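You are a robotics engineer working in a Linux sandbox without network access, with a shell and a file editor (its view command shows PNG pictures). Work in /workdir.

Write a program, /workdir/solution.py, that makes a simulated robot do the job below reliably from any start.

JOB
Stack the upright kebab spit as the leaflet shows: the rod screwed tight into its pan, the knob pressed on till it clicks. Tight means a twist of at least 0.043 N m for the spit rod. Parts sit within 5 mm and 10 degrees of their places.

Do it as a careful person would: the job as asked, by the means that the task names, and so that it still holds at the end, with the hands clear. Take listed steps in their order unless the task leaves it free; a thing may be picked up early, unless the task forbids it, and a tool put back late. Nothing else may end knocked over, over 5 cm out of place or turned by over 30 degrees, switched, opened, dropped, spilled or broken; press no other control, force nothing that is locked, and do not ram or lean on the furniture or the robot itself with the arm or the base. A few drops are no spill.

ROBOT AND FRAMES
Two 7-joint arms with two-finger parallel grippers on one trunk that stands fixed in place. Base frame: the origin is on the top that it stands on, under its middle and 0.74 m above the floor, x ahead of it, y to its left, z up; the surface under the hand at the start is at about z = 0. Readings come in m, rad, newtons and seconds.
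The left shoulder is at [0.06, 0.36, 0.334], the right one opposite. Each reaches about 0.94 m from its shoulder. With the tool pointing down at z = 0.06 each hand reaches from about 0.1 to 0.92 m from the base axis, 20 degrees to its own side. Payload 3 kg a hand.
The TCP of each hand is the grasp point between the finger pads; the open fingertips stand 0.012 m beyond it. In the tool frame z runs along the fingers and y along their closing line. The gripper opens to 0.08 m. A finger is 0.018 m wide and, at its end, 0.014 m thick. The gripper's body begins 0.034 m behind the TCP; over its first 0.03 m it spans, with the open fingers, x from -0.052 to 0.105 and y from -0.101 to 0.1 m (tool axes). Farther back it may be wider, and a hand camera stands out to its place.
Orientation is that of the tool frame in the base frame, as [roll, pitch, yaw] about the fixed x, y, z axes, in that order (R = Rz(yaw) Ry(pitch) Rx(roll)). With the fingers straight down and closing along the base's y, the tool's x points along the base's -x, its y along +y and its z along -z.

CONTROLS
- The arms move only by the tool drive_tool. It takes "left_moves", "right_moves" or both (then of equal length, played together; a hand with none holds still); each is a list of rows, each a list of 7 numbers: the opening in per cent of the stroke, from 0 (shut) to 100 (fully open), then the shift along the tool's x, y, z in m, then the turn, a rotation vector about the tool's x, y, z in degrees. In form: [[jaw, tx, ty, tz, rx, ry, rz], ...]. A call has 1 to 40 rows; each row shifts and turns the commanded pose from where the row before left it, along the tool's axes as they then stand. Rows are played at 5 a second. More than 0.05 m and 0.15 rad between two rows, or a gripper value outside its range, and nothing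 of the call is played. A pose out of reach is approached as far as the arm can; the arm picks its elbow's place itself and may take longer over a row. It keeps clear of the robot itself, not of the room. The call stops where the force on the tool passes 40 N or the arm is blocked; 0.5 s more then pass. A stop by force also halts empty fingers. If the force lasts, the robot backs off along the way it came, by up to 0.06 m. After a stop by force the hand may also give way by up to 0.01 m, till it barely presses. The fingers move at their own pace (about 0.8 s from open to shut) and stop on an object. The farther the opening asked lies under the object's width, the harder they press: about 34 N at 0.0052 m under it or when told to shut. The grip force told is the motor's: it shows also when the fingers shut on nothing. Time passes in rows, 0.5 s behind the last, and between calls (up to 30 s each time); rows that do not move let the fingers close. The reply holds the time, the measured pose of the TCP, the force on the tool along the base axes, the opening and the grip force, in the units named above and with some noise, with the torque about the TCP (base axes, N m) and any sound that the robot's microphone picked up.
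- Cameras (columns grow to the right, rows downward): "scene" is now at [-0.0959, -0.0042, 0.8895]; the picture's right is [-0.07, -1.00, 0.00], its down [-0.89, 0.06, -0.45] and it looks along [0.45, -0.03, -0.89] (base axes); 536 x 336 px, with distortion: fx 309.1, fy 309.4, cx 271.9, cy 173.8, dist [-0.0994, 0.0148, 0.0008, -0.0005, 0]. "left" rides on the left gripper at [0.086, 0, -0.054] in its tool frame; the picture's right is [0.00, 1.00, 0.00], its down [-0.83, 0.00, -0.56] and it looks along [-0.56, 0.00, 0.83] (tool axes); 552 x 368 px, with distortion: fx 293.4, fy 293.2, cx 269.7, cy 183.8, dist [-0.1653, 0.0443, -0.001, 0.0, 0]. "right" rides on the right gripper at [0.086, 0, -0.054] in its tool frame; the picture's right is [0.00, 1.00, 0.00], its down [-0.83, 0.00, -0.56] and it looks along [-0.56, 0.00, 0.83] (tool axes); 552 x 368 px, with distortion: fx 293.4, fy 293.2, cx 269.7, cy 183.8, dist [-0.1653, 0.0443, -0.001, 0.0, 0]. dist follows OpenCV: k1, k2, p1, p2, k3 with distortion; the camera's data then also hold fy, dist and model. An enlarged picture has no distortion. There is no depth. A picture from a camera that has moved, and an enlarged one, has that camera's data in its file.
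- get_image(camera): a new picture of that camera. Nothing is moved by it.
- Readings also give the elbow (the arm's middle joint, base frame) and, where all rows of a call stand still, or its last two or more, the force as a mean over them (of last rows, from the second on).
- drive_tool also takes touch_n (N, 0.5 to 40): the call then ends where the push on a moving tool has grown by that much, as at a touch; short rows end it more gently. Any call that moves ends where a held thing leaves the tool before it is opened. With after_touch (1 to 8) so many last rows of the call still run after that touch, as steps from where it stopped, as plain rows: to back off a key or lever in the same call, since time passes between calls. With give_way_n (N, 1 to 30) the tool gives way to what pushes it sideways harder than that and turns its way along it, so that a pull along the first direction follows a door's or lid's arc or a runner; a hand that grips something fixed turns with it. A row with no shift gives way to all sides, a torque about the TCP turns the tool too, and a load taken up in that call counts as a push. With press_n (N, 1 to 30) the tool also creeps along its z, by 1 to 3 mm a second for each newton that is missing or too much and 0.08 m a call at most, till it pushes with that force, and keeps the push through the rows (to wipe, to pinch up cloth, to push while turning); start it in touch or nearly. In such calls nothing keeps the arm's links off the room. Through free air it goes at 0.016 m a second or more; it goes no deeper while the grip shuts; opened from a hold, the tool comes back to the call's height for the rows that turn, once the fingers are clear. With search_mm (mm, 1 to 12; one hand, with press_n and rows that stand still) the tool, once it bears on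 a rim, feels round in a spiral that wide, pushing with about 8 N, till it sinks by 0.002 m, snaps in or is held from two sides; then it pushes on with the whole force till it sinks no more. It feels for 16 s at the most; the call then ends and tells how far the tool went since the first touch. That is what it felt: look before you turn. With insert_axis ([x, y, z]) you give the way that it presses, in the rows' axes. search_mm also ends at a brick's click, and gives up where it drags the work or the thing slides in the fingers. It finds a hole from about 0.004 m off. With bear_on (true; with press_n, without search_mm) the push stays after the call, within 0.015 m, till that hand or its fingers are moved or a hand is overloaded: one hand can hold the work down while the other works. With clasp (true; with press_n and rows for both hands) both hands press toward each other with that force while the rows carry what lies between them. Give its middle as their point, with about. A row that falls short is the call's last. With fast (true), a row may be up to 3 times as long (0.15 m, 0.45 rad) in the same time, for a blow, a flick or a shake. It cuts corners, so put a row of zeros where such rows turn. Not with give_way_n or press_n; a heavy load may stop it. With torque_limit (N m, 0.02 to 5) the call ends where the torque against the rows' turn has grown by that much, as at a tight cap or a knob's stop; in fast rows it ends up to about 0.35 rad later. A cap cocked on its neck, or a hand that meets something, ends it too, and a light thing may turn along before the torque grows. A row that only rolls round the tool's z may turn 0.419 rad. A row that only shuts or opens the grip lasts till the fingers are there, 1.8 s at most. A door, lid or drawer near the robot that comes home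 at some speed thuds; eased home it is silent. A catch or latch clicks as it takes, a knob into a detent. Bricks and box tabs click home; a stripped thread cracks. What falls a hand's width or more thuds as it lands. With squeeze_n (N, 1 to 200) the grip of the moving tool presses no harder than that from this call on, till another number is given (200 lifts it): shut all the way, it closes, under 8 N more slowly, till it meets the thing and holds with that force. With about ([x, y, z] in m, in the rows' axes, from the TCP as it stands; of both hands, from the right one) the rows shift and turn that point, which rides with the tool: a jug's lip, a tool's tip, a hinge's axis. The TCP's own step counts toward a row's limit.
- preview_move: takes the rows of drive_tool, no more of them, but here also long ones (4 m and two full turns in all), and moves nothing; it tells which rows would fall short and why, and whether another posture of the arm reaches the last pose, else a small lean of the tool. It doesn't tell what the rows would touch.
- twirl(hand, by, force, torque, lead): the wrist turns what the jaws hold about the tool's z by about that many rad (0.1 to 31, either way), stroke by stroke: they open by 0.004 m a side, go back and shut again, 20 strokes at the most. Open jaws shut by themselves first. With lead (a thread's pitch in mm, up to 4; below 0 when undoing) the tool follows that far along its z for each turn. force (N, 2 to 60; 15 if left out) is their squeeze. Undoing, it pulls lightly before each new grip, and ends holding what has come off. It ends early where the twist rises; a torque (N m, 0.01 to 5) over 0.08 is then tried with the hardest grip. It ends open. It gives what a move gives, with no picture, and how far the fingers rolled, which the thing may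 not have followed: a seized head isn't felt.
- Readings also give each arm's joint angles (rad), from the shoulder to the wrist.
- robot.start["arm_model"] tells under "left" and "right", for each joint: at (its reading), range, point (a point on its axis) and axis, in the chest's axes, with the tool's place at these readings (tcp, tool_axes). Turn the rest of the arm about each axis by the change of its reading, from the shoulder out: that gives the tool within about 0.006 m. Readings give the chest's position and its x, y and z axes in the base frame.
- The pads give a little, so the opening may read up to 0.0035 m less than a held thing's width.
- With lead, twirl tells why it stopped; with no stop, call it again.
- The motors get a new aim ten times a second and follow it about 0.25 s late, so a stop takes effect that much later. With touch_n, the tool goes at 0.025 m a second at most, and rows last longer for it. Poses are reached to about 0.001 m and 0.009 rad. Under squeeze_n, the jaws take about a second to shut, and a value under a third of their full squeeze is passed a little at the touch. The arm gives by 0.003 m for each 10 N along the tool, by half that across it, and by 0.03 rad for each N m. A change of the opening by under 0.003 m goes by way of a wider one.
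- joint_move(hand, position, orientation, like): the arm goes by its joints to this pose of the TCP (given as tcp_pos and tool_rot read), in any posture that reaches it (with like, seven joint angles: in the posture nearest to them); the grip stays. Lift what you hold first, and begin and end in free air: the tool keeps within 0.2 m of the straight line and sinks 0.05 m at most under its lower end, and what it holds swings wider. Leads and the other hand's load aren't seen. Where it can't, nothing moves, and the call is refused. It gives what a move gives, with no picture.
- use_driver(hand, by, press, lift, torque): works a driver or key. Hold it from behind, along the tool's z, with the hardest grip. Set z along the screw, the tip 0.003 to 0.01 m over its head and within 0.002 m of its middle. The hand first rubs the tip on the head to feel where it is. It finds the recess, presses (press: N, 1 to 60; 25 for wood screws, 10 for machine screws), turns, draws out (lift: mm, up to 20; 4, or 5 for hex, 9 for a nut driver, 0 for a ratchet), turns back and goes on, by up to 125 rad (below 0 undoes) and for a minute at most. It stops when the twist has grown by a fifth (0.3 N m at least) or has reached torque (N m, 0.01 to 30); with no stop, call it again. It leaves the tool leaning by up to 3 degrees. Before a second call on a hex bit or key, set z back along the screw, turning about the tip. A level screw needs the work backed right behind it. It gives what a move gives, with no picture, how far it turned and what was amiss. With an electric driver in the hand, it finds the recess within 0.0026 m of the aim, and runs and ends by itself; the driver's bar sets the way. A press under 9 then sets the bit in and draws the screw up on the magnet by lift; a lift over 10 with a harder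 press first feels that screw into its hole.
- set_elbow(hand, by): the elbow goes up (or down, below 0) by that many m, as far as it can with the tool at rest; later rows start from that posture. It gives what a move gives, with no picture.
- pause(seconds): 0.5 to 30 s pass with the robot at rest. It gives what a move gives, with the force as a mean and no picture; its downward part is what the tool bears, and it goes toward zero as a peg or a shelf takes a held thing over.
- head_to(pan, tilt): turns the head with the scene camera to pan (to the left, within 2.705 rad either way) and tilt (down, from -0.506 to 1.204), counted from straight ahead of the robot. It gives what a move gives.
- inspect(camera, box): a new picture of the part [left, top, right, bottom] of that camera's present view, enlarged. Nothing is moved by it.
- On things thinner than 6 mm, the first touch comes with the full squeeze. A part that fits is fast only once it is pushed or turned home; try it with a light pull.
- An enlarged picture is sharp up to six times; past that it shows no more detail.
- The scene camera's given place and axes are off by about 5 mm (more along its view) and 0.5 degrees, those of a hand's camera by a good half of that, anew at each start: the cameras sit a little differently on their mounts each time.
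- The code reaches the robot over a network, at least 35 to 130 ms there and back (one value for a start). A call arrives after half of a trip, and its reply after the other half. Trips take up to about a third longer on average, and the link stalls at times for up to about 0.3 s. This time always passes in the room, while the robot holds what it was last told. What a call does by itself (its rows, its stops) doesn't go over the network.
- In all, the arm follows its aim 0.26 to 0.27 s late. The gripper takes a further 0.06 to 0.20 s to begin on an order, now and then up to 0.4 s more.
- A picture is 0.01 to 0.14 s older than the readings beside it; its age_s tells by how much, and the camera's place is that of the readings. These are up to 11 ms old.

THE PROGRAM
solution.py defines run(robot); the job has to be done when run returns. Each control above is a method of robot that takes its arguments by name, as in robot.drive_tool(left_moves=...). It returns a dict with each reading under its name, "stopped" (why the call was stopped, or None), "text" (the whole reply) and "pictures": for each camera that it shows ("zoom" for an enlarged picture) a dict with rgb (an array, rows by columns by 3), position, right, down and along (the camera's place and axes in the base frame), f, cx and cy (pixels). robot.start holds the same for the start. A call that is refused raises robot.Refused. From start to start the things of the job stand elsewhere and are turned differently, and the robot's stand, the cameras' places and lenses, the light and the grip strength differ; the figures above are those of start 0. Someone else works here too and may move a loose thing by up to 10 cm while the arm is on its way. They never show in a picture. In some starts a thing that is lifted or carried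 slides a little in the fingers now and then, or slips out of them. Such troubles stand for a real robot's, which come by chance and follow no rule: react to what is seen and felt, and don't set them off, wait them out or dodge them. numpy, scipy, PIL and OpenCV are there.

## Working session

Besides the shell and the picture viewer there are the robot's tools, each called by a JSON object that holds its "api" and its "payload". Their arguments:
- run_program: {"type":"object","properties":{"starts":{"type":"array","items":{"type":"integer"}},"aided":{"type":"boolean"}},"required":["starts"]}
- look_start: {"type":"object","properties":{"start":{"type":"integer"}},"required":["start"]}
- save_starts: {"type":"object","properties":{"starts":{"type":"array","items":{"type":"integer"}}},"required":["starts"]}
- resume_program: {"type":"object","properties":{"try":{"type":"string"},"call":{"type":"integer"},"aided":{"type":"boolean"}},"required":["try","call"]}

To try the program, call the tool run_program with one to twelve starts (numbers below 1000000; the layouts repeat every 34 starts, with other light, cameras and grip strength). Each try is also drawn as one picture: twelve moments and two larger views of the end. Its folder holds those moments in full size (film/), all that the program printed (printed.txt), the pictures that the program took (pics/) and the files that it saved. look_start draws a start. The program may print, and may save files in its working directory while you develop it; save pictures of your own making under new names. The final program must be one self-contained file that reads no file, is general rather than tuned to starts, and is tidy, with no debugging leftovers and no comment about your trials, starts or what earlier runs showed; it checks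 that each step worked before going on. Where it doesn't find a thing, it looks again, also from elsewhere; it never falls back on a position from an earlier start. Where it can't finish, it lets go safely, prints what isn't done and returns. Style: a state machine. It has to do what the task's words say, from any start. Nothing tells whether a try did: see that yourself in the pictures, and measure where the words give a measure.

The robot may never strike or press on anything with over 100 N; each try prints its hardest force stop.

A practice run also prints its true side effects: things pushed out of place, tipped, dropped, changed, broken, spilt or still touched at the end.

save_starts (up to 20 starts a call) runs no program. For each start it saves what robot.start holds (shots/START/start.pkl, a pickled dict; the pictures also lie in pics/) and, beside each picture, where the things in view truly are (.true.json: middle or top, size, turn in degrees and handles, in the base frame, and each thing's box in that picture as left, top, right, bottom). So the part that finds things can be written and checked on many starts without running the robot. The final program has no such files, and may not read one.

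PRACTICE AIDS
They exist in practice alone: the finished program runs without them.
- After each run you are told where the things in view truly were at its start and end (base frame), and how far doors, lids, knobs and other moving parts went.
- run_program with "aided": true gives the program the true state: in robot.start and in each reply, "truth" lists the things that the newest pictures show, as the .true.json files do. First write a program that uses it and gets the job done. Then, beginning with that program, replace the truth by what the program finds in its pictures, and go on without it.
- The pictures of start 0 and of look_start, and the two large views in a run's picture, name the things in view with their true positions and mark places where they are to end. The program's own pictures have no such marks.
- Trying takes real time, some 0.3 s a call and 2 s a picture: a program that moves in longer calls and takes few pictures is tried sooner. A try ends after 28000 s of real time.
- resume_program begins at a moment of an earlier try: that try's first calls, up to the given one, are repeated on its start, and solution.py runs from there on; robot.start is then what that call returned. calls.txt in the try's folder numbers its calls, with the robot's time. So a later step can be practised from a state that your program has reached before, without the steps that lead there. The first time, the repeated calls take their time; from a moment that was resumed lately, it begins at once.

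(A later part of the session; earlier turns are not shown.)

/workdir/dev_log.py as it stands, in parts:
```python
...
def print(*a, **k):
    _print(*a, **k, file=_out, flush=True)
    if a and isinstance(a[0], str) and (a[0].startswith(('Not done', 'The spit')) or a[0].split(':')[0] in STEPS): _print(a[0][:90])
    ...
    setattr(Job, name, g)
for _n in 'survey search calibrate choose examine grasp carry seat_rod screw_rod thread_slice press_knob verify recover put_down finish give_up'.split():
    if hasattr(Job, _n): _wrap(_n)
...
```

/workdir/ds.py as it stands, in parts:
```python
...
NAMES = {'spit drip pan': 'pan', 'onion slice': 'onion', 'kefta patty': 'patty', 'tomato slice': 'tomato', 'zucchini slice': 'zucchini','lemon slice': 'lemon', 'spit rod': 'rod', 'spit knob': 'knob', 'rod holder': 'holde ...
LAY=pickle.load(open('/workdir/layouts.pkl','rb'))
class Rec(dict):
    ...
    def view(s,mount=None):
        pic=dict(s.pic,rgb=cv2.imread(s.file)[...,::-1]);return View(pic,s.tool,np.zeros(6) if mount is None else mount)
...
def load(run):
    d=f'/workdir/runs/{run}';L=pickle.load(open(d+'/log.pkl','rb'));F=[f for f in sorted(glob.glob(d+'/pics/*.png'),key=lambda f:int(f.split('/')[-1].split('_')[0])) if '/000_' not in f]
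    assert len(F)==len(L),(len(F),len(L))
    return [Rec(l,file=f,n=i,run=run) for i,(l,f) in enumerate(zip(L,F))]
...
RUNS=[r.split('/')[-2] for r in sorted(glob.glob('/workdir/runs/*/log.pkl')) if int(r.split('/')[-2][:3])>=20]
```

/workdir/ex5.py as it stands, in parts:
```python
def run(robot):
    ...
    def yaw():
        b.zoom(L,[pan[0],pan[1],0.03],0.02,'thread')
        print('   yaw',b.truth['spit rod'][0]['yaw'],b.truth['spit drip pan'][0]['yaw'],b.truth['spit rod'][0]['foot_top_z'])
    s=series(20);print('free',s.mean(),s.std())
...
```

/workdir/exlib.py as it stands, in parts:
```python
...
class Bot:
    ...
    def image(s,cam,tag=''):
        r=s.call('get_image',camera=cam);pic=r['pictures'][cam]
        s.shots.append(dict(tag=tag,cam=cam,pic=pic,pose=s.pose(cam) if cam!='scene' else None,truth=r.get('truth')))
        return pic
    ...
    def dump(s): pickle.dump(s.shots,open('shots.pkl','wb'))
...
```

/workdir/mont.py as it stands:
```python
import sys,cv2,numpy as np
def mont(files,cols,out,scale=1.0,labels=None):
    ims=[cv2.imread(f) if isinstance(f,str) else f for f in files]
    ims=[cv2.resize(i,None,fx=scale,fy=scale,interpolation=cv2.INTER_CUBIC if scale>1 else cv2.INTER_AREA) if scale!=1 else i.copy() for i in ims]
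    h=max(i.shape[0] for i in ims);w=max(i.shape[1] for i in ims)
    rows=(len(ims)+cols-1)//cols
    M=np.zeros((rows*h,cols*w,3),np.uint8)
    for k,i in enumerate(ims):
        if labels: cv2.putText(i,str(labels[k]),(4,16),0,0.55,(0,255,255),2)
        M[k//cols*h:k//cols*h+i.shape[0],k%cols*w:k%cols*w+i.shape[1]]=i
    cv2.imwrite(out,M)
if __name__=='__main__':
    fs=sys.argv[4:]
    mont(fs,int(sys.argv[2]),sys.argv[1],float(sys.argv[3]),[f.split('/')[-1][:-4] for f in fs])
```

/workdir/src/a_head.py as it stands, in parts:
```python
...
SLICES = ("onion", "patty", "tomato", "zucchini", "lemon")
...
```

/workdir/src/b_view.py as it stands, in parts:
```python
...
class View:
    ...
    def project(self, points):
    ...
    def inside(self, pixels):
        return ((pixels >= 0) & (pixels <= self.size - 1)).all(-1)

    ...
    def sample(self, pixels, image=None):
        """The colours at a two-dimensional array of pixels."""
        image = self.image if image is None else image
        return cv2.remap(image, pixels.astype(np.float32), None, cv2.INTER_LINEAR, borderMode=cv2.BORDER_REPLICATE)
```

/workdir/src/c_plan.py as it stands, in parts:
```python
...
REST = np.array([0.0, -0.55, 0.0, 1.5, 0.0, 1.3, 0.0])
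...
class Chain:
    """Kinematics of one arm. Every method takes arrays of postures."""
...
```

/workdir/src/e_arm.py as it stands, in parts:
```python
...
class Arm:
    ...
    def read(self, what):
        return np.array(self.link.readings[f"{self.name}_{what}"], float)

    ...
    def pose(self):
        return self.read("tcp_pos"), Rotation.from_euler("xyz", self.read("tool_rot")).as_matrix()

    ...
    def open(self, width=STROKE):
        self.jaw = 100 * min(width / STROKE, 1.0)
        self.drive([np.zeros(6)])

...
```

{"api": "run_program", "payload": {"starts": [42,43,44,45,46,47,48,49,50,51,52,53], "aided": true}}

```text
start 42: the program ran to its end; ended at 9 s after 10 calls; force stops 0; side effects: none; picture: runs/021_start42/film.png
truly, at the start (base frame, m): spit drip pan middle [0.275, -0.016, 0.01], turned 127.0 degrees; onion slice middle [0.171, -0.189, 0.007], turned -73.0 degrees; kefta patty middle [0.195, 0.214, 0.009], turned -175.0 degrees; tomato slice middle [0.298, -0.325, 0.014], turned 93.0 degrees; kefta patty middle [0.284, 0.442, 0.009], turned -96.0 degrees; zucchini slice middle [0.512, -0.381, 0.007], turned 90.0 degrees; kefta patty middle [0.536, 0.306, 0.009], turned 130.0 degrees; lemon slice middle [0.461, 0.014, 0.006], turned -167.0 degrees; spit rod middle [0.278, 0.285, 0.075], turned -82.0 degrees; spit knob middle [0.483, -0.111, 0.015], turned 151.0 degrees; leaflet middle [0.624, -0.003, 0.133], turned -90.0 degrees; meat board middle [0.37, 0.18, 0.004], turned -90.0 degrees; rod holder middle [0.278, 0.285, 0.02], turned -82.0 degrees; vegetable board middle [0.355, -0.255, 0.004], turned -88.0 degrees
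truly, at the end (base frame, m): spit drip pan middle [0.275, -0.016, 0.01], turned 127.0 degrees; onion slice middle [0.171, -0.189, 0.007], turned -73.0 degrees; kefta patty middle [0.195, 0.214, 0.009], turned -175.0 degrees; tomato slice middle [0.298, -0.325, 0.014], turned 93.0 degrees; kefta patty middle [0.284, 0.442, 0.009], turned -96.0 degrees; zucchini slice middle [0.512, -0.381, 0.007], turned 90.0 degrees; kefta patty middle [0.536, 0.306, 0.009], turned 130.0 degrees; lemon slice middle [0.461, 0.014, 0.006], turned -167.0 degrees; spit rod middle [0.278, 0.285, 0.075], turned -82.0 degrees; spit knob middle [0.483, -0.111, 0.015], turned 151.0 degrees; window sash middle [0.217, 0.653, 0.775], turned to 0.0 degrees (shut 0.0, open 80.0); second left window handle middle [0.779, -0.464, 0.637], turned to 0.0 degrees (shut 0.0, open 90.0); second left window sash middle [0.853, -0.211, 0.775], turned to 0.0 degrees (shut 0.0, open 80.0)
truly, parts that move: second left window sash turns from 0 (shut) to 80 (open) degrees: 0 at the start, 0 to 0 on the way, 0 at the end; window sash turns from 0 (shut) to 80 (open) degrees: 0 at the start, 0 to 0 on the way, 0 at the end; second left window handle turns from 0 (shut) to 90 (open) degrees: 0 at the start, 0 to 0 on the way, 0 at the end

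start 43: the program ran to its end; ended at 10 s after 10 calls; force stops 0; side effects: none; picture: runs/021_start43/film.png
truly, at the start (base frame, m): spit drip pan middle [0.329, 0.177, 0.01], turned -88.0 degrees; onion slice middle [0.175, 0.004, 0.007], turned 60.0 degrees; kefta patty middle [0.311, 0.322, 0.017], turned 66.0 degrees; tomato slice middle [0.455, -0.031, 0.014], turned -136.0 degrees; zucchini slice middle [0.349, 0.025, 0.014], turned 143.0 degrees; kefta patty middle [0.591, 0.451, 0.009], turned 63.0 degrees; lemon slice middle [0.164, -0.106, 0.006], turned 162.0 degrees; spit rod middle [0.345, 0.519, 0.075], turned -99.0 degrees; spit knob middle [0.481, 0.193, 0.015], turned -13.0 degrees; leaflet middle [0.625, 0.16, 0.133], turned -91.0 degrees; rod holder middle [0.345, 0.519, 0.02], turned -99.0 degrees; meat board middle [0.37, 0.38, 0.004], turned -90.0 degrees; vegetable board middle [0.366, -0.071, 0.004], turned -87.0 degrees; second left window handle middle [0.779, -0.264, 0.637], turned to 0.0 degrees (shut 0.0, open 90.0)
truly, at the end (base frame, m): spit drip pan middle [0.329, 0.177, 0.01], turned -88.0 degrees; onion slice middle [0.175, 0.004, 0.007], turned 60.0 degrees; kefta patty middle [0.311, 0.322, 0.017], turned 66.0 degrees; tomato slice middle [0.455, -0.031, 0.014], turned -136.0 degrees; zucchini slice middle [0.349, 0.025, 0.014], turned 143.0 degrees; kefta patty middle [0.591, 0.451, 0.009], turned 63.0 degrees; lemon slice middle [0.164, -0.106, 0.006], turned 162.0 degrees; spit rod middle [0.345, 0.519, 0.075], turned -99.0 degrees; spit knob middle [0.481, 0.193, 0.015], turned -13.0 degrees; second left window handle middle [0.779, -0.264, 0.637], turned to 0.0 degrees (shut 0.0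, open 90.0)
truly, parts that move: second left window handle turns from 0 (shut) to 90 (open) degrees: 0 at the start, 0 to 0 on the way, 0 at the end; second left window sash turns from 0 (shut) to 80 (open) degrees: 0 at the start, 0 to 0 on the way, 0 at the end

start 44: the program ran to its end; ended at 9 s after 11 calls; force stops 0; side effects: none; picture: runs/021_start44/film.png
truly, at the start (base frame, m): spit drip pan middle [0.324, -0.02, 0.01], turned 174.0 degrees; onion slice middle [0.136, -0.194, 0.007], turned 35.0 degrees; kefta patty middle [0.176, 0.161, 0.009], turned -113.0 degrees; tomato slice middle [0.321, -0.26, 0.014], turned 16.0 degrees; kefta patty middle [0.376, 0.136, 0.017], turned -87.0 degrees; zucchini slice middle [0.266, -0.408, 0.007], turned -78.0 degrees; kefta patty middle [0.421, 0.292, 0.009], turned 101.0 degrees; lemon slice middle [0.166, 0.065, 0.006], turned -8.0 degrees; spit rod middle [0.243, 0.322, 0.075], turned -114.0 degrees; spit knob middle [0.462, 0.085, 0.015], turned 141.0 degrees; leaflet middle [0.619, -0.04, 0.133], turned -90.0 degrees; rod holder middle [0.243, 0.322, 0.02], turned -114.0 degrees; meat board middle [0.37, 0.18, 0.004], turned -90.0 degrees
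truly, at the end (base frame, m): spit drip pan middle [0.324, -0.02, 0.01], turned 174.0 degrees; onion slice middle [0.136, -0.194, 0.007], turned 35.0 degrees; kefta patty middle [0.176, 0.161, 0.009], turned -113.0 degrees; tomato slice middle [0.321, -0.26, 0.014], turned 16.0 degrees; kefta patty middle [0.376, 0.136, 0.017], turned -87.0 degrees; zucchini slice middle [0.266, -0.408, 0.007], turned -78.0 degrees; kefta patty middle [0.421, 0.292, 0.009], turned 101.0 degrees; lemon slice middle [0.166, 0.065, 0.006], turned -8.0 degrees; spit rod middle [0.243, 0.322, 0.075], turned -114.0 degrees; spit knob middle [0.462, 0.085, 0.015], turned 141.0 degrees; window sash middle [0.217, 0.653, 0.775], turned to 0.0 degrees (shut 0.0, open 80.0); second left window handle middle [0.779, -0.464, 0.637], turned to 0.0 degrees (shut 0.0, open 90.0); second left window sash middle [0.853, -0.211, 0.775], turned to 0.0 degrees (shut 0.0, open 80.0)
truly, parts that move: window sash turns from 0 (shut) to 80 (open) degrees: 0 at the start, 0 to 0 on the way, 0 at the end; second left window sash turns from 0 (shut) to 80 (open) degrees: 0 at the start, 0 to 0 on the way, 0 at the end; second left window handle turns from 0 (shut) to 90 (open) degrees: 0 at the start, 0 to 0 on the way, 0 at the end

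start 45: the program ran to its end; ended at 8 s after 10 calls; force stops 0; side effects: none; picture: runs/021_start45/film.png
truly, at the start (base frame, m): spit drip pan middle [0.394, 0.109, 0.01], turned 88.0 degrees; onion slice middle [0.222, -0.011, 0.007], turned -81.0 degrees; kefta patty middle [0.295, 0.413, 0.009], turned 57.0 degrees; tomato slice middle [0.114, -0.175, 0.006], turned 176.0 degrees; kefta patty middle [0.199, 0.104, 0.009], turned 147.0 degrees; zucchini slice middle [0.372, -0.186, 0.015], turned -120.0 degrees; kefta patty middle [0.497, 0.409, 0.009], turned 92.0 degrees; lemon slice middle [0.492, -0.248, 0.014], turned -4.0 degrees; spit rod middle [0.413, 0.409, 0.075], turned -74.0 degrees; spit knob middle [0.358, -0.021, 0.015], turned 59.0 degrees; leaflet middle [0.624, 0.043, 0.133], turned -90.0 degrees; rod holder middle [0.413, 0.409, 0.02], turned -74.0 degrees; meat board middle [0.37, 0.28, 0.004], turned -90.0 degrees; vegetable board middle [0.4, -0.177, 0.004], turned -92.0 degrees
truly, at the end (base frame, m): spit drip pan middle [0.394, 0.109, 0.01], turned 88.0 degrees; onion slice middle [0.222, -0.011, 0.007], turned -81.0 degrees; kefta patty middle [0.295, 0.413, 0.009], turned 57.0 degrees; tomato slice middle [0.114, -0.175, 0.006], turned 176.0 degrees; kefta patty middle [0.199, 0.104, 0.009], turned 147.0 degrees; zucchini slice middle [0.372, -0.186, 0.015], turned -120.0 degrees; kefta patty middle [0.497, 0.409, 0.009], turned 92.0 degrees; lemon slice middle [0.492, -0.248, 0.014], turned -4.0 degrees; spit rod middle [0.413, 0.409, 0.075], turned -74.0 degrees; spit knob middle [0.358, -0.021, 0.015], turned 59.0 degrees; second left window handle middle [0.779, -0.365, 0.637], turned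 to 0.0 degrees (shut 0.0, open 90.0)
truly, parts that move: second left window sash turns from 0 (shut) to 80 (open) degrees: 0 at the start, 0 to 0 on the way, 0 at the end; second left window handle turns from 0 (shut) to 90 (open) degrees: 0 at the start, 0 to 0 on the way, 0 at the end

start 46: the program ran to its end; ended at 9 s after 12 calls; force stops 0; side effects: none; picture: runs/021_start46/film.png
truly, at the start (base frame, m): spit drip pan middle [0.36, 0.045, 0.01], turned -88.0 degrees; onion slice middle [0.133, -0.008, 0.007], turned -22.0 degrees; kefta patty middle [0.102, 0.102, 0.009], turned 57.0 degrees; tomato slice middle [0.252, -0.291, 0.014], turned -14.0 degrees; kefta patty middle [0.534, 0.381, 0.009], turned -178.0 degrees; zucchini slice middle [0.547, -0.202, 0.007], turned 123.0 degrees; kefta patty middle [0.367, 0.303, 0.017], turned -84.0 degrees; lemon slice middle [0.345, -0.136, 0.014], turned 86.0 degrees; spit rod middle [0.254, 0.387, 0.075], turned -90.0 degrees; spit knob middle [0.217, 0.159, 0.015], turned -15.0 degrees; leaflet middle [0.623, 0.09, 0.133], turned -90.0 degrees; rod holder middle [0.254, 0.387, 0.02], turned -90.0 degrees; meat board middle [0.37, 0.28, 0.004], turned -90.0 degrees
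truly, at the end (base frame, m): spit drip pan middle [0.36, 0.045, 0.01], turned -88.0 degrees; onion slice middle [0.133, -0.008, 0.007], turned -22.0 degrees; kefta patty middle [0.102, 0.102, 0.009], turned 57.0 degrees; tomato slice middle [0.252, -0.291, 0.014], turned -14.0 degrees; kefta patty middle [0.534, 0.381, 0.009], turned -178.0 degrees; zucchini slice middle [0.547, -0.202, 0.007], turned 123.0 degrees; kefta patty middle [0.367, 0.303, 0.017], turned -84.0 degrees; lemon slice middle [0.345, -0.136, 0.014], turned 86.0 degrees; spit rod middle [0.254, 0.387, 0.075], turned -90.0 degrees; spit knob middle [0.217, 0.159, 0.015], turned -15.0 degrees; second left window handle middle [0.779, -0.364, 0.637], turned to 0.0 degrees (shut 0.0, open 90.0)
truly, parts that move: second left window handle turns from 0 (shut) to 90 (open) degrees: 0 at the start, 0 to 0 on the way, 0 at the end

start 47: the program ran to its end; ended at 8 s after 9 calls; force stops 0; side effects: none; picture: runs/021_start47/film.png
truly, at the start (base frame, m): spit drip pan middle [0.26, -0.023, 0.01], turned 126.0 degrees; onion slice middle [0.334, -0.242, 0.015], turned 171.0 degrees; kefta patty middle [0.379, 0.182, 0.017], turned 33.0 degrees; tomato slice middle [0.147, -0.224, 0.006], turned 125.0 degrees; kefta patty middle [0.449, 0.047, 0.009], turned -89.0 degrees; zucchini slice middle [0.424, -0.22, 0.015], turned 67.0 degrees; kefta patty middle [0.159, 0.158, 0.009], turned -75.0 degrees; lemon slice middle [0.441, -0.401, 0.006], turned 66.0 degrees; spit rod middle [0.432, 0.288, 0.075], turned -98.0 degrees; spit knob middle [0.523, -0.298, 0.015], turned -40.0 degrees; leaflet middle [0.619, -0.04, 0.133], turned -90.0 degrees; rod holder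 middle [0.432, 0.288, 0.02], turned -98.0 degrees; meat board middle [0.37, 0.18, 0.004], turned -90.0 degrees
truly, at the end (base frame, m): spit drip pan middle [0.26, -0.023, 0.01], turned 126.0 degrees; onion slice middle [0.334, -0.242, 0.015], turned 171.0 degrees; kefta patty middle [0.379, 0.182, 0.017], turned 33.0 degrees; tomato slice middle [0.147, -0.224, 0.006], turned 125.0 degrees; kefta patty middle [0.449, 0.047, 0.009], turned -89.0 degrees; zucchini slice middle [0.424, -0.22, 0.015], turned 67.0 degrees; kefta patty middle [0.159, 0.158, 0.009], turned -75.0 degrees; lemon slice middle [0.441, -0.401, 0.006], turned 66.0 degrees; spit rod middle [0.432, 0.288, 0.075], turned -98.0 degrees; spit knob middle [0.523, -0.298, 0.015], turned -40.0 degrees; window sash middle [0.217, 0.653, 0.775], turned to 0.0 degrees (shut 0.0, open 80.0); second left window handle middle [0.779, -0.464, 0.637], turned to 0.0 degrees (shut 0.0, open 90.0); second left window sash middle [0.853, -0.211, 0.775], turned to 0.0 degrees (shut 0.0, open 80.0)
truly, parts that move: second left window sash turns from 0 (shut) to 80 (open) degrees: 0 at the start, 0 to 0 on the way, 0 at the end; window sash turns from 0 (shut) to 80 (open) degrees: 0 at the start, 0 to 0 on the way, 0 at the end; second left window handle turns from 0 (shut) to 90 (open) degrees: 0 at the start, 0 to 0 on the way, 0 at the end

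start 48: the program crashed; ended at 6 s after 3 calls; force stops 1, the hardest at 40 N; side effects: none; picture: runs/021_start48/film.png
truly, at the start (base frame, m): spit drip pan middle [0.231, -0.058, 0.01], turned -4.0 degrees; onion slice middle [0.411, -0.136, 0.007], turned 159.0 degrees; kefta patty middle [0.137, 0.131, 0.009], turned 7.0 degrees; tomato slice middle [0.285, -0.237, 0.014], turned -32.0 degrees; kefta patty middle [0.521, 0.303, 0.009], turned -13.0 degrees; zucchini slice middle [0.387, -0.297, 0.015], turned -139.0 degrees; kefta patty middle [0.461, 0.204, 0.017], turned 175.0 degrees; lemon slice middle [0.385, 0.024, 0.006], turned -177.0 degrees; spit rod middle [0.351, 0.329, 0.075], turned -94.0 degrees; spit knob middle [0.416, 0.091, 0.015], turned -119.0 degrees; leaflet middle [0.622, -0.032, 0.133], turned -90.0 degrees; rod holder middle [0.351, 0.329, 0.02], turned -94.0 degrees; meat board middle [0.37, 0.18, 0.004], turned -90.0 degrees
truly, at the end (base frame, m): spit drip pan middle [0.231, -0.058, 0.01], turned -4.0 degrees; onion slice middle [0.411, -0.136, 0.007], turned 159.0 degrees; kefta patty middle [0.137, 0.131, 0.009], turned 7.0 degrees; tomato slice middle [0.285, -0.237, 0.014], turned -32.0 degrees; kefta patty middle [0.521, 0.303, 0.009], turned -13.0 degrees; zucchini slice middle [0.387, -0.297, 0.015], turned -139.0 degrees; kefta patty middle [0.461, 0.204, 0.017], turned 175.0 degrees; lemon slice middle [0.385, 0.024, 0.006], turned -177.0 degrees; spit rod middle [0.351, 0.329, 0.075], turned -94.0 degrees; spit knob middle [0.416, 0.091, 0.015], turned -119.0 degrees; rod holder middle [0.351, 0.329, 0.02], turned -94.0 degrees; second left window handle middle [0.779, -0.465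, 0.637], turned to 0.0 degrees (shut 0.0, open 90.0); meat board middle [0.37, 0.18, 0.004], turned -90.0 degrees; second left window sash middle [0.853, -0.211, 0.775], turned to 0.0 degrees (shut 0.0, open 80.0)
truly, parts that move: second left window sash turns from 0 (shut) to 80 (open) degrees: 0 at the start, 0 to 0 on the way, 0 at the end; second left window handle turns from 0 (shut) to 90 (open) degrees: 0 at the start, 0 to 0 on the way, 0 at the end
Traceback (most recent call last):
  File "solution.py", line 866, in run
    try: JOB[0].survey()
         ~~~~~~~~~~~~~^^
  File "solution.py", line 853, in g
    try: return f(self, *a, **k)
                ~^^^^^^^^^^^^^^^
  File "solution.py", line 662, in survey
    self.park()
    ~~~~~~~~~^^
  File "solution.py", line 589, in park
    self.travel(self.arm, REST)
    ~~~~~~~~~~~^^^^^^^^^^^^^^^^
  File "solution.py", line 580, in travel
    raise Retry(stopped)
<run_path>.Retry: stopped (left hand): the force on the tool passed its limit at 40 N (the readings are from after the stop); the commanded pose is now the measured one

start 49: the program ran to its end; ended at 9 s after 11 calls; force stops 0; side effects: none; picture: runs/021_start49/film.png
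truly, at the start (base frame, m): spit drip pan middle [0.28, 0.039, 0.01], turned -8.0 degrees; onion slice middle [0.376, -0.292, 0.013], turned 99.0 degrees; kefta patty middle [0.123, 0.18, 0.009], turned 90.0 degrees; tomato slice middle [0.467, -0.159, 0.006], turned 33.0 degrees; kefta patty middle [0.37, 0.282, 0.017], turned -36.0 degrees; zucchini slice middle [0.147, -0.21, 0.007], turned 118.0 degrees; kefta patty middle [0.5, 0.351, 0.014], turned -74.0 degrees; lemon slice middle [0.127, -0.088, 0.006], turned 73.0 degrees; spit rod middle [0.298, 0.417, 0.075], turned -111.0 degrees; spit knob middle [0.44, -0.009, 0.015], turned 158.0 degrees; leaflet middle [0.619, 0.06, 0.133], turned -90.0 degrees; rod holder middle [0.298, 0.417, 0.02], turned -111.0 degrees; meat board middle [0.37, 0.28, 0.004], turned -90.0 degrees
truly, at the end (base frame, m): spit drip pan middle [0.28, 0.039, 0.01], turned -8.0 degrees; onion slice middle [0.376, -0.292, 0.013], turned 99.0 degrees; kefta patty middle [0.123, 0.18, 0.009], turned 90.0 degrees; tomato slice middle [0.467, -0.159, 0.006], turned 33.0 degrees; kefta patty middle [0.37, 0.282, 0.017], turned -36.0 degrees; zucchini slice middle [0.147, -0.21, 0.007], turned 118.0 degrees; kefta patty middle [0.5, 0.351, 0.014], turned -74.0 degrees; lemon slice middle [0.127, -0.088, 0.006], turned 73.0 degrees; spit rod middle [0.298, 0.417, 0.075], turned -111.0 degrees; spit knob middle [0.44, -0.009, 0.015], turned 158.0 degrees; second left window handle middle [0.779, -0.364, 0.637], turned to 0.0 degrees (shut 0.0, open 90.0)
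truly, parts that move: second left window sash turns from 0 (shut) to 80 (open) degrees: 0 at the start, 0 to 0 on the way, 0 at the end; second left window handle turns from 0 (shut) to 90 (open) degrees: 0 at the start, 0 to 0 on the way, 0 at the end

start 50: the program ran to its end; ended at 9 s after 10 calls; force stops 0; side effects: none; picture: runs/021_start50/film.png
truly, at the start (base frame, m): spit drip pan middle [0.299, 0.016, 0.01], turned -78.0 degrees; onion slice middle [0.368, -0.355, 0.007], turned 117.0 degrees; kefta patty middle [0.296, 0.395, 0.009], turned -159.0 degrees; tomato slice middle [0.457, 0.076, 0.006], turned -48.0 degrees; kefta patty middle [0.577, 0.346, 0.009], turned -146.0 degrees; zucchini slice middle [0.456, -0.015, 0.007], turned -46.0 degrees; kefta patty middle [0.406, 0.456, 0.009], turned 112.0 degrees; lemon slice middle [0.396, -0.184, 0.014], turned 86.0 degrees; spit rod middle [0.391, 0.347, 0.075], turned -100.0 degrees; spit knob middle [0.455, -0.317, 0.015], turned 56.0 degrees; leaflet middle [0.619, 0.01, 0.133], turned -90.0 degrees; meat board middle [0.37, 0.23, 0.004], turned -90.0 degrees; rod holder middle [0.391, 0.347, 0.02], turned -100.0 degrees; vegetable board middle [0.311, -0.211, 0.004], turned -89.0 degrees
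truly, at the end (base frame, m): spit drip pan middle [0.299, 0.016, 0.01], turned -78.0 degrees; onion slice middle [0.368, -0.355, 0.007], turned 117.0 degrees; kefta patty middle [0.296, 0.395, 0.009], turned -159.0 degrees; tomato slice middle [0.457, 0.076, 0.006], turned -48.0 degrees; kefta patty middle [0.577, 0.346, 0.009], turned -146.0 degrees; zucchini slice middle [0.456, -0.015, 0.007], turned -46.0 degrees; kefta patty middle [0.406, 0.456, 0.009], turned 112.0 degrees; lemon slice middle [0.396, -0.184, 0.014], turned 86.0 degrees; spit rod middle [0.391, 0.347, 0.075], turned -100.0 degrees; spit knob middle [0.455, -0.317, 0.015], turned 56.0 degrees; second left window handle middle [0.779, -0.415, 0.637], turned to 0.0 degrees (shut 0.0, open 90.0); window sash middle [0.217, 0.703, 0.775], turned to 0.0 degrees (shut 0.0, open 80.0)
truly, parts that move: second left window sash turns from 0 (shut) to 80 (open) degrees: 0 at the start, 0 to 0 on the way, 0 at the end; window sash turns from 0 (shut) to 80 (open) degrees: 0 at the start, 0 to 0 on the way, 0 at the end; second left window handle turns from 0 (shut) to 90 (open) degrees: 0 at the start, 0 to 0 on the way, 0 at the end

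start 51: the program ran to its end; ended at 8 s after 10 calls; force stops 0; side effects: none; picture: runs/021_start51/film.png
truly, at the start (base frame, m): spit drip pan middle [0.364, 0.011, 0.01], turned -2.0 degrees; onion slice middle [0.275, -0.149, 0.007], turned 41.0 degrees; kefta patty middle [0.217, 0.205, 0.014], turned 45.0 degrees; tomato slice middle [0.344, -0.351, 0.014], turned 52.0 degrees; kefta patty middle [0.55, 0.266, 0.009], turned 133.0 degrees; zucchini slice middle [0.431, -0.249, 0.015], turned 42.0 degrees; kefta patty middle [0.408, 0.177, 0.017], turned 136.0 degrees; lemon slice middle [0.18, -0.29, 0.006], turned -120.0 degrees; spit rod middle [0.349, 0.31, 0.075], turned -82.0 degrees; spit knob middle [0.136, -0.13, 0.015], turned -117.0 degrees; leaflet middle [0.619, -0.04, 0.133], turned -90.0 degrees; rod holder middle [0.349, 0.31, 0.02], turned -82.0 degrees; meat board middle [0.37, 0.18, 0.004], turned -90.0 degrees
truly, at the end (base frame, m): spit drip pan middle [0.364, 0.011, 0.01], turned -2.0 degrees; onion slice middle [0.275, -0.149, 0.007], turned 41.0 degrees; kefta patty middle [0.217, 0.205, 0.014], turned 45.0 degrees; tomato slice middle [0.344, -0.351, 0.014], turned 52.0 degrees; kefta patty middle [0.55, 0.266, 0.009], turned 133.0 degrees; zucchini slice middle [0.431, -0.249, 0.015], turned 42.0 degrees; kefta patty middle [0.408, 0.177, 0.017], turned 136.0 degrees; lemon slice middle [0.18, -0.29, 0.006], turned -120.0 degrees; spit rod middle [0.349, 0.31, 0.075], turned -82.0 degrees; spit knob middle [0.136, -0.13, 0.015], turned -117.0 degrees; window sash middle [0.217, 0.653, 0.775], turned to 0.0 degrees (shut 0.0, open 80.0); second left window handle middle [0.779, -0.465, 0.637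], turned to 0.0 degrees (shut 0.0, open 90.0); second left window sash middle [0.853, -0.211, 0.775], turned to 0.0 degrees (shut 0.0, open 80.0)
truly, parts that move: second left window sash turns from 0 (shut) to 80 (open) degrees: 0 at the start, 0 to 0 on the way, 0 at the end; window sash turns from 0 (shut) to 80 (open) degrees: 0 at the start, 0 to 0 on the way, 0 at the end; second left window handle turns from 0 (shut) to 90 (open) degrees: 0 at the start, 0 to 0 on the way, 0 at the end

start 52: the program ran to its end; ended at 10 s after 10 calls; force stops 0; side effects: none; picture: runs/021_start52/film.png
truly, at the start (base frame, m): spit drip pan middle [0.3, 0.002, 0.01], turned -92.0 degrees; onion slice middle [0.323, -0.172, 0.014], turned -34.0 degrees; kefta patty middle [0.379, 0.181, 0.017], turned 128.0 degrees; tomato slice middle [0.093, -0.112, 0.006], turned -35.0 degrees; kefta patty middle [0.483, 0.332, 0.009], turned -109.0 degrees; zucchini slice middle [0.247, -0.324, 0.015], turned -89.0 degrees; kefta patty middle [0.134, 0.211, 0.009], turned 164.0 degrees; lemon slice middle [0.524, -0.302, 0.006], turned -106.0 degrees; spit rod middle [0.361, 0.317, 0.075], turned -83.0 degrees; spit knob middle [0.17, -0.044, 0.015], turned 58.0 degrees; leaflet middle [0.619, -0.04, 0.133], turned -90.0 degrees; rod holder middle [0.361, 0.317, 0.02], turned -83.0 degrees; meat board middle [0.364, 0.177, 0.004], turned -91.0 degrees
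truly, at the end (base frame, m): spit drip pan middle [0.3, 0.002, 0.01], turned -92.0 degrees; onion slice middle [0.323, -0.172, 0.014], turned -34.0 degrees; kefta patty middle [0.379, 0.181, 0.017], turned 128.0 degrees; tomato slice middle [0.093, -0.112, 0.006], turned -35.0 degrees; kefta patty middle [0.483, 0.332, 0.009], turned -109.0 degrees; zucchini slice middle [0.247, -0.324, 0.015], turned -89.0 degrees; kefta patty middle [0.134, 0.211, 0.009], turned 164.0 degrees; lemon slice middle [0.524, -0.302, 0.006], turned -106.0 degrees; spit rod middle [0.361, 0.317, 0.075], turned -83.0 degrees; spit knob middle [0.17, -0.044, 0.015], turned 58.0 degrees; window sash middle [0.217, 0.653, 0.775], turned to 0.0 degrees (shut 0.0, open 80.0); second left window handle middle [0.779, -0.464, 0.637], turned to 0.0 degrees (shut 0.0, open 90.0); second left window sash middle [0.853, -0.211, 0.775], turned to 0.0 degrees (shut 0.0, open 80.0)
truly, parts that move: window sash turns from 0 (shut) to 80 (open) degrees: 0 at the start, 0 to 0 on the way, 0 at the end; second left window sash turns from 0 (shut) to 80 (open) degrees: 0 at the start, 0 to 0 on the way, 0 at the end; second left window handle turns from 0 (shut) to 90 (open) degrees: 0 at the start, 0 to 0 on the way, 0 at the end

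start 53: the program crashed; ended at 5 s after 3 calls; force stops 1, the hardest at 40 N; side effects: none; picture: runs/021_start53/film.png
truly, at the start (base frame, m): spit drip pan middle [0.357, -0.024, 0.01], turned -91.0 degrees; onion slice middle [0.312, -0.301, 0.015], turned -67.0 degrees; kefta patty middle [0.557, 0.286, 0.009], turned 21.0 degrees; tomato slice middle [0.26, -0.196, 0.014], turned 33.0 degrees; kefta patty middle [0.231, 0.128, 0.017], turned -174.0 degrees; zucchini slice middle [0.541, -0.358, 0.007], turned -166.0 degrees; kefta patty middle [0.177, 0.22, 0.014], turned -160.0 degrees; lemon slice middle [0.449, -0.189, 0.011], turned -156.0 degrees; spit rod middle [0.3, 0.31, 0.075], turned -74.0 degrees; spit knob middle [0.496, -0.295, 0.015], turned -85.0 degrees; leaflet middle [0.625, -0.062, 0.133], turned -89.0 degrees; rod holder middle [0.3, 0.31, 0.02], turned -74.0 degrees; meat board middle [0.328, 0.171, 0.004], turned -82.0 degrees
truly, at the end (base frame, m): spit drip pan middle [0.357, -0.024, 0.01], turned -91.0 degrees; onion slice middle [0.312, -0.301, 0.015], turned -67.0 degrees; kefta patty middle [0.557, 0.286, 0.009], turned 21.0 degrees; tomato slice middle [0.26, -0.196, 0.014], turned 33.0 degrees; kefta patty middle [0.231, 0.128, 0.017], turned -174.0 degrees; zucchini slice middle [0.541, -0.358, 0.007], turned -166.0 degrees; kefta patty middle [0.177, 0.22, 0.014], turned -160.0 degrees; lemon slice middle [0.449, -0.189, 0.011], turned -156.0 degrees; spit rod middle [0.3, 0.31, 0.075], turned -74.0 degrees; spit knob middle [0.496, -0.295, 0.015], turned -85.0 degrees; second left window handle middle [0.779, -0.464, 0.637], turned to 0.0 degrees (shut 0.0, open 90.0); second left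 window sash middle [0.853, -0.211, 0.775], turned to 0.0 degrees (shut 0.0, open 80.0)
truly, parts that move: second left window sash turns from 0 (shut) to 80 (open) degrees: 0 at the start, 0 to 0 on the way, 0 at the end; second left window handle turns from 0 (shut) to 90 (open) degrees: 0 at the start, 0 to 0 on the way, 0 at the end
Traceback (most recent call last):
  File "solution.py", line 866, in run
    try: JOB[0].survey()
         ~~~~~~~~~~~~~^^
  File "solution.py", line 853, in g
    try: return f(self, *a, **k)
                ~^^^^^^^^^^^^^^^
  File "solution.py", line 662, in survey
    self.park()
    ~~~~~~~~~^^
  File "solution.py", line 589, in park
    self.travel(self.arm, REST)
    ~~~~~~~~~~~^^^^^^^^^^^^^^^^
  File "solution.py", line 580, in travel
    raise Retry(stopped)
<run_path>.Retry: stopped (left hand): the force on the tool passed its limit at 40 N (the readings are from after the stop); the commanded pose is now the measured one
```

```bash
cd /workdir && for s in 48 53; do cat runs/021_start$s/log.txt | cut -c1-260; cut -c1-330 runs/021_start$s/calls.txt; done; ls runs/021_start48 runs/021_start48/film; python3 mont.py tmp/a.png 3 1 runs/021_start48/pics/000_scene.png $(ls runs/021_start48/film/*.png | sed -n '6p;12p') runs/021_start53/pics/000_scene.png $(ls runs/021_start53/film/*.png | sed -n '6p;12p')
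```

```text
    [survey] joint_move t=5.5 p=[0.4401 0.4955 0.2901] F=[-0.5  0.3 -0.9] w=0.0798 stopped (left hand): the force on the tool passed its limit at 40 N (the readings are from after the stop); th []
6s survey rod left pics=0 cpu=0.2
1 2.7 s joint_move
2 4.5 s joint_move
3 5.5 s joint_move
    [survey] joint_move t=5.3 p=[0.4595 0.4615 0.4259] F=[-1.2  0.3  0.7] w=0.08 stopped (left hand): the force on the tool passed its limit at 40 N (the readings are from after the stop); th []
5s survey rod left pics=0 cpu=0.0
1 1.6 s joint_move
2 3.9 s joint_move
3 5.3 s joint_move
runs/021_start48:
calls.txt
film
film.png
log.pkl
log.txt
pics
printed.txt
solution.py

runs/021_start48/film:
00_0s.png
01_0s.png
02_0s.png
03_6s.png
04_6s.png
05_6s.png
06_6s.png
07_6s.png
08_6s.png
09_6s.png
10_6s.png
11_6s.png
```

View /workdir/tmp/a.png

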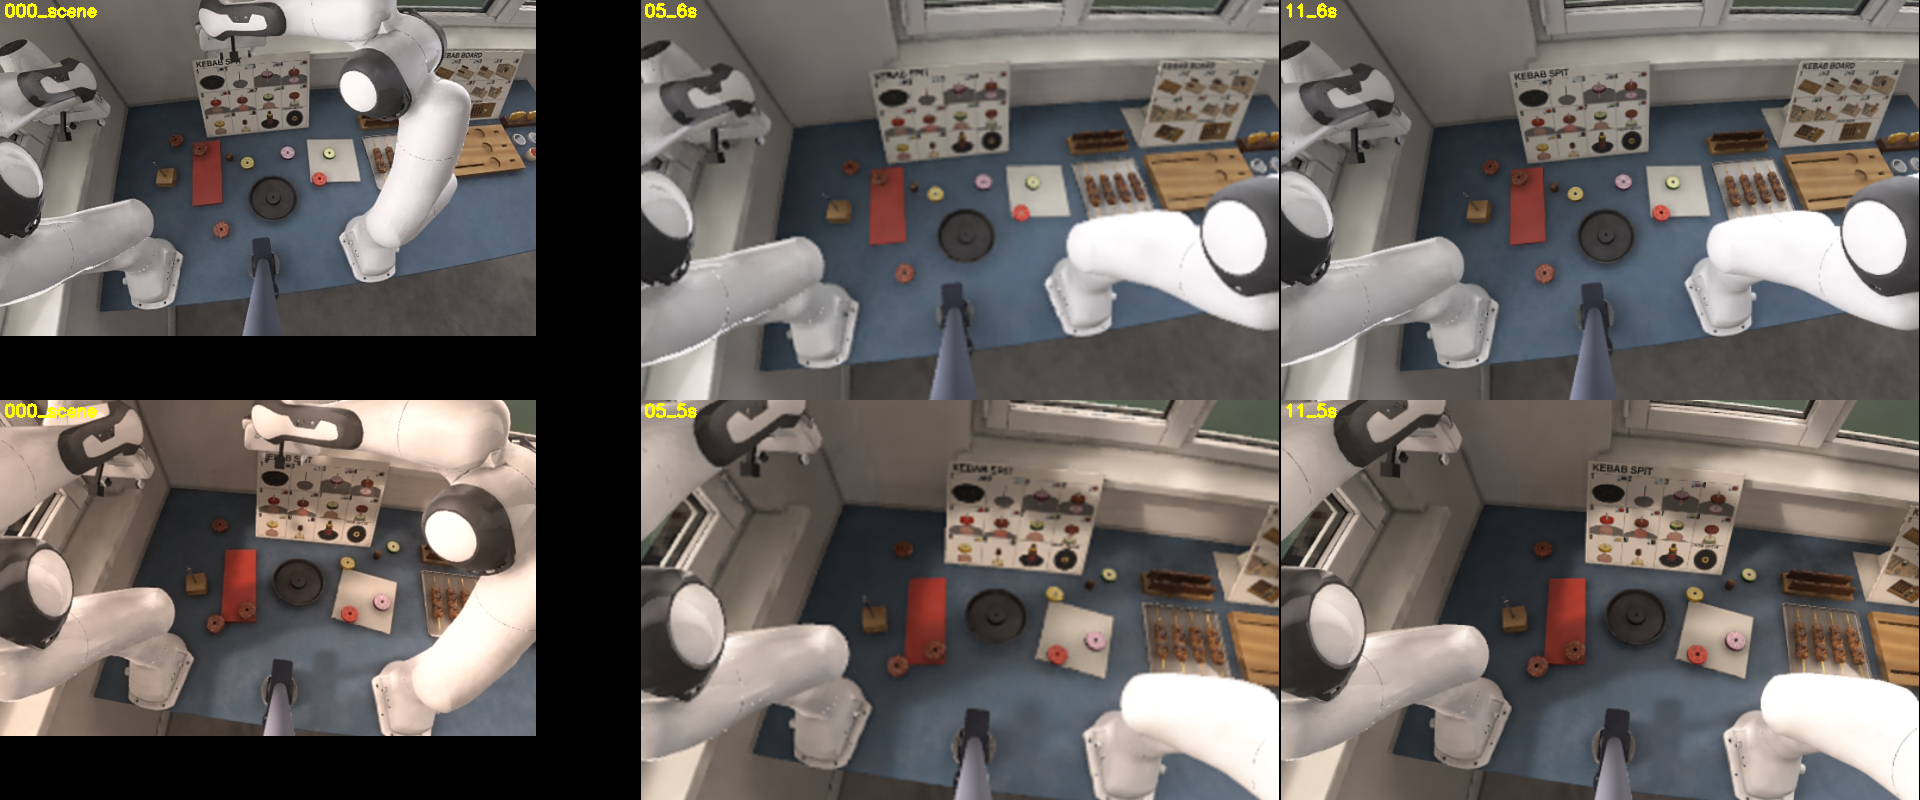

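```bash
cd /workdir && cat > t11.py <<'E'
exec(open('ds.py').read())
for i in range(20):
    s=pickle.load(open(f'shots/{i}/start.pkl','rb'))
    lf=[t for t in LAY[i] if t['name']=='leaflet'][0]['centre']
    print(i,np.array(s['left_tcp_pos']),np.array(s['left_tool_rot']),np.array(s['right_tcp_pos']),'wall',round(lf[1]+.58,3), np.array(s['left_joint angles']).round(2))
for r in ('021_start48','021_start53','021_start42'):
    j=json.load(open(f'runs/{r}/pics/000_left.json'));print(r,j['position'],j['along'])
ch=Chain(s['arm_model']['left'],s['chest position']);print(ch.pose(REST))
E
python3 t11.py
```

```text
0 [0.4602 0.4273 0.2945] [ 3.141  0.    -3.142] [ 0.6554 -0.0477  0.3092] wall 0.54 [-0.19 -0.39  0.02  2.58  0.01  0.95 -0.17]
1 [0.3751 0.4154 0.2635] [ 3.141  0.    -3.142] [ 0.6076 -0.0358  0.28  ] wall 0.54 [-0.24 -0.65  0.07  2.86  0.06  0.92 -0.22]
2 [0.4207 0.5235 0.2649] [-3.141  0.    -3.142] [0.4812 0.0623 0.2412] wall 0.64 [-0.47 -0.37  0.04  2.65  0.02  0.86 -0.44]
3 [0.3836 0.464  0.2377] [ 3.141  0.    -3.141] [ 0.623  -0.0138  0.3311] wall 0.57 [-0.35 -0.51  0.05  2.84  0.03  0.81 -0.33]
4 [0.3622 0.4507 0.2743] [3.141 0.    3.142] [0.5552 0.0716 0.3372] wall 0.59 [ 0.08 -0.73 -0.38  2.85 -0.3   1.   -0.05]
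5 [0.3494 0.4375 0.3397] [-3.142  0.     3.141] [0.5384 0.0243 0.2552] wall 0.615 [-0.2  -0.83 -0.06  2.77 -0.04  1.2  -0.22]
6 [0.4401 0.5353 0.3471] [-3.141  0.    -3.141] [0.5436 0.0421 0.3084] wall 0.64 [-0.46 -0.4   0.02  2.45  0.01  1.09 -0.44]
7 [0.4098 0.4144 0.3048] [ 3.141  0.    -3.142] [ 0.5327 -0.0017  0.2493] wall 0.512 [-0.17 -0.58  0.01  2.7   0.01  1.02 -0.16]
8 [0.3623 0.4807 0.3048] [ 3.141  0.    -3.142] [0.5543 0.0772 0.2804] wall 0.577 [-0.45 -0.69  0.07  2.78  0.05  1.05 -0.42]
9 [0.3756 0.4139 0.2849] [ 3.141  0.    -3.141] [0.6036 0.0155 0.2878] wall 0.74 [-0.19 -0.68  0.02  2.83  0.02  1.   -0.18]
10 [0.3843 0.3715 0.2827] [ 3.141  0.    -3.141] [0.5719 0.0373 0.3309] wall 0.54 [-0.07 -0.66  0.04  2.82  0.03  0.98 -0.06]
11 [0.4078 0.5686 0.3056] [ 3.141  0.    -3.142] [0.5417 0.0475 0.2595] wall 0.623 [-0.55 -0.4   0.01  2.56  0.    0.98 -0.54]
12 [0.3697 0.4847 0.2515] [-3.142  0.    -3.141] [0.5232 0.017  0.2751] wall 0.67 [-0.45 -0.57  0.08  2.84  0.05  0.87 -0.42]
13 [0.4987 0.4171 0.2981] [-3.141  0.     3.142] [ 0.5568 -0.0581  0.3187] wall 0.54 [-0.14 -0.28  0.01  2.46  0.    0.95 -0.13]
14 [0.4114 0.3788 0.2461] [-3.142  0.    -3.141] [ 0.6094 -0.0382  0.3167] wall 0.549 [-0.11 -0.49  0.06  2.8   0.04  0.83 -0.08]
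15 [0.4066 0.5346 0.2928] [-3.141  0.    -3.141] [0.5847 0.0207 0.2596] wall 0.64 [-0.52 -0.44  0.05  2.63  0.03  0.95 -0.49]
16 [0.3582 0.5378 0.3012] [-3.142  0.    -3.14 ] [0.5745 0.0364 0.3186] wall 0.59 [-0.57 -0.6   0.04  2.73  0.02  1.01 -0.56]
17 [0.4512 0.4107 0.3471] [ 3.142  0.    -3.142] [ 0.6363 -0.0533  0.3243] wall 0.54 [-0.13 -0.48  0.    2.52  0.    1.11 -0.13]
18 [0.3703 0.4485 0.2585] [3.141 0.    3.142] [0.5804 0.1078 0.327 ] wall 0.54 [-0.35 -0.63  0.08  2.86  0.06  0.9  -0.32]
19 [0.3485 0.438  0.2958] [-3.142  0.     3.141] [ 0.656  -0.0184  0.2657] wall 0.518 [ 0.07 -0.82 -0.33  2.85 -0.27  1.1  -0.04]
021_start48 [0.3455, 0.4959, 0.3329] [0.5633, -0.0003, -0.8263]
021_start53 [0.3337, 0.4683, 0.4015] [0.5625, -0.001, -0.8268]
021_start42 [0.2387, 0.4447, 0.3893] [0.5616, 0.0012, -0.8274]
(array([0.446 , 0.36  , 0.8755]), array([[-0.6282,  0.    ,  0.7781],
       [ 0.    ,  1.    ,  0.    ],
       [-0.7781,  0.    , -0.6282]]))
```

```bash
cd /workdir
cat > t12.py <<'E'
exec(open('ds.py').read())
import colorsys
rows=[]
def ring(p,r,n=24,h=None):
    a=np.linspace(0,2*np.pi,n,endpoint=False); return np.stack([p[0]+np.outer(r,np.cos(a)),p[1]+np.outer(r,np.sin(a)),np.full((len(r),n),h)],-1)
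for run in RUNS:
    R=load(run)
    for r in R:
        if r.state not in('survey','examine','grasp','calibrate') or r.control!='inspect': continue
        v=r.view(); 
        for t in r.truth or []:
            k=NAMES.get(t['name'])
            if k is None or k=='rod': continue
            rr={'pan':(.03,.06),'holder':(.01,.018),'knob':(0.0,.004)}.get(k,(.011,.016))
            if r.cam=='scene' and k in SLICES: rr=(.010,.014)
            px=v.project(ring(t['centre'],np.linspace(*rr,3),h=t['foot_top_z'][1] if k not in('pan','knob') else {'pan':0.004,'knob':.02}[k]))
            if not v.inside(px).all(): continue
            c=v.sample(px).reshape(-1,3)
            rows.append((k,r.cam=='scene',run,*np.median(c,0),c.std(0).mean()))
        b=v.image.reshape(-1,3); b=b[(b[:,2]>b[:,0]*1.15)]
        if len(b)>5000: rows.append(('table',r.cam=='scene',run,*np.median(b,0),0))
pickle.dump(rows,open('tmp/rows.pkl','wb'))
im=np.full((800,1500,3),255,np.uint8)
col={'pan':(0,0,0),'onion':(200,0,200),'patty':(40,60,140),'tomato':(0,0,255),'zucchini':(0,180,0),'lemon':(0,200,255),'knob':(255,120,0),'holder':(120,120,120),'table':(255,0,0)}
for k,sc,run,r,g,b,s in rows:
    u=np.log((r+5)/(g+5));w=np.log((g+5)/(b+5))
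    cv2.circle(im,(int(200+u*350),int(600-w*350)),3,col[k],-1 if sc else 1)
    cv2.circle(im,(int(1000+u*250),int(790-max(r,g,b)*3)),3,col[k],-1 if sc else 1)
for x in np.arange(-.5,2,.5):
    cv2.putText(im,f'{x}',(int(200+x*350),795),0,.5,(0,0,0));cv2.putText(im,f'{x}',(0,int(600-x*350)),0,.5,(0,0,0))
cv2.imwrite('tmp/a.png',im)
for k in col:
    a=np.array([r[3:] for r in rows if r[0]==k]);u=np.log((a[:,0]+5)/(a[:,1]+5));w=np.log((a[:,1]+5)/(a[:,2]+5))
    print(k,len(a),np.percentile(u,[3,50,97]),np.percentile(w,[3,50,97]),np.percentile(a[:,:3].max(1),[3,50,97]))
E
python3 t12.py
```

```text
pan 87 [-0.0159  0.0539  0.1113] [-0.0339  0.0269  0.0694] [26.8718 47.9844 71.6443]
onion 61 [0.0698 0.1472 0.6547] [-0.1011 -0.0447  0.3329] [ 83.1492 188.1719 228.4944]
patty 185 [0.0534 0.5012 0.6258] [0.009  0.224  0.5345] [ 56.6551 108.7344 171.1141]
tomato 64 [0.3942 0.9713 1.2573] [0.1017 0.3741 0.7214] [ 79.1936 185.3049 231.688 ]
zucchini 64 [-0.0465  0.0186  0.1175] [0.0124 0.2654 0.8593] [135.3477 222.6978 254.9064]
lemon 63 [0.0238 0.087  0.2014] [0.2062 0.3785 0.8462] [116.4677 186.998  247.848 ]
knob 91 [0.0526 0.3661 0.4384] [0.01   0.3197 0.4123] [ 41.8003  74.5952 128.2123]
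holder 19 [0.2102 0.2589 0.305 ] [0.2533 0.3436 0.4162] [ 80.5847 106.0107 126.402 ]
table 312 [-0.2014 -0.1321 -0.0722] [-0.1846 -0.1252 -0.0856] [ 52.    88.   127.67]
```

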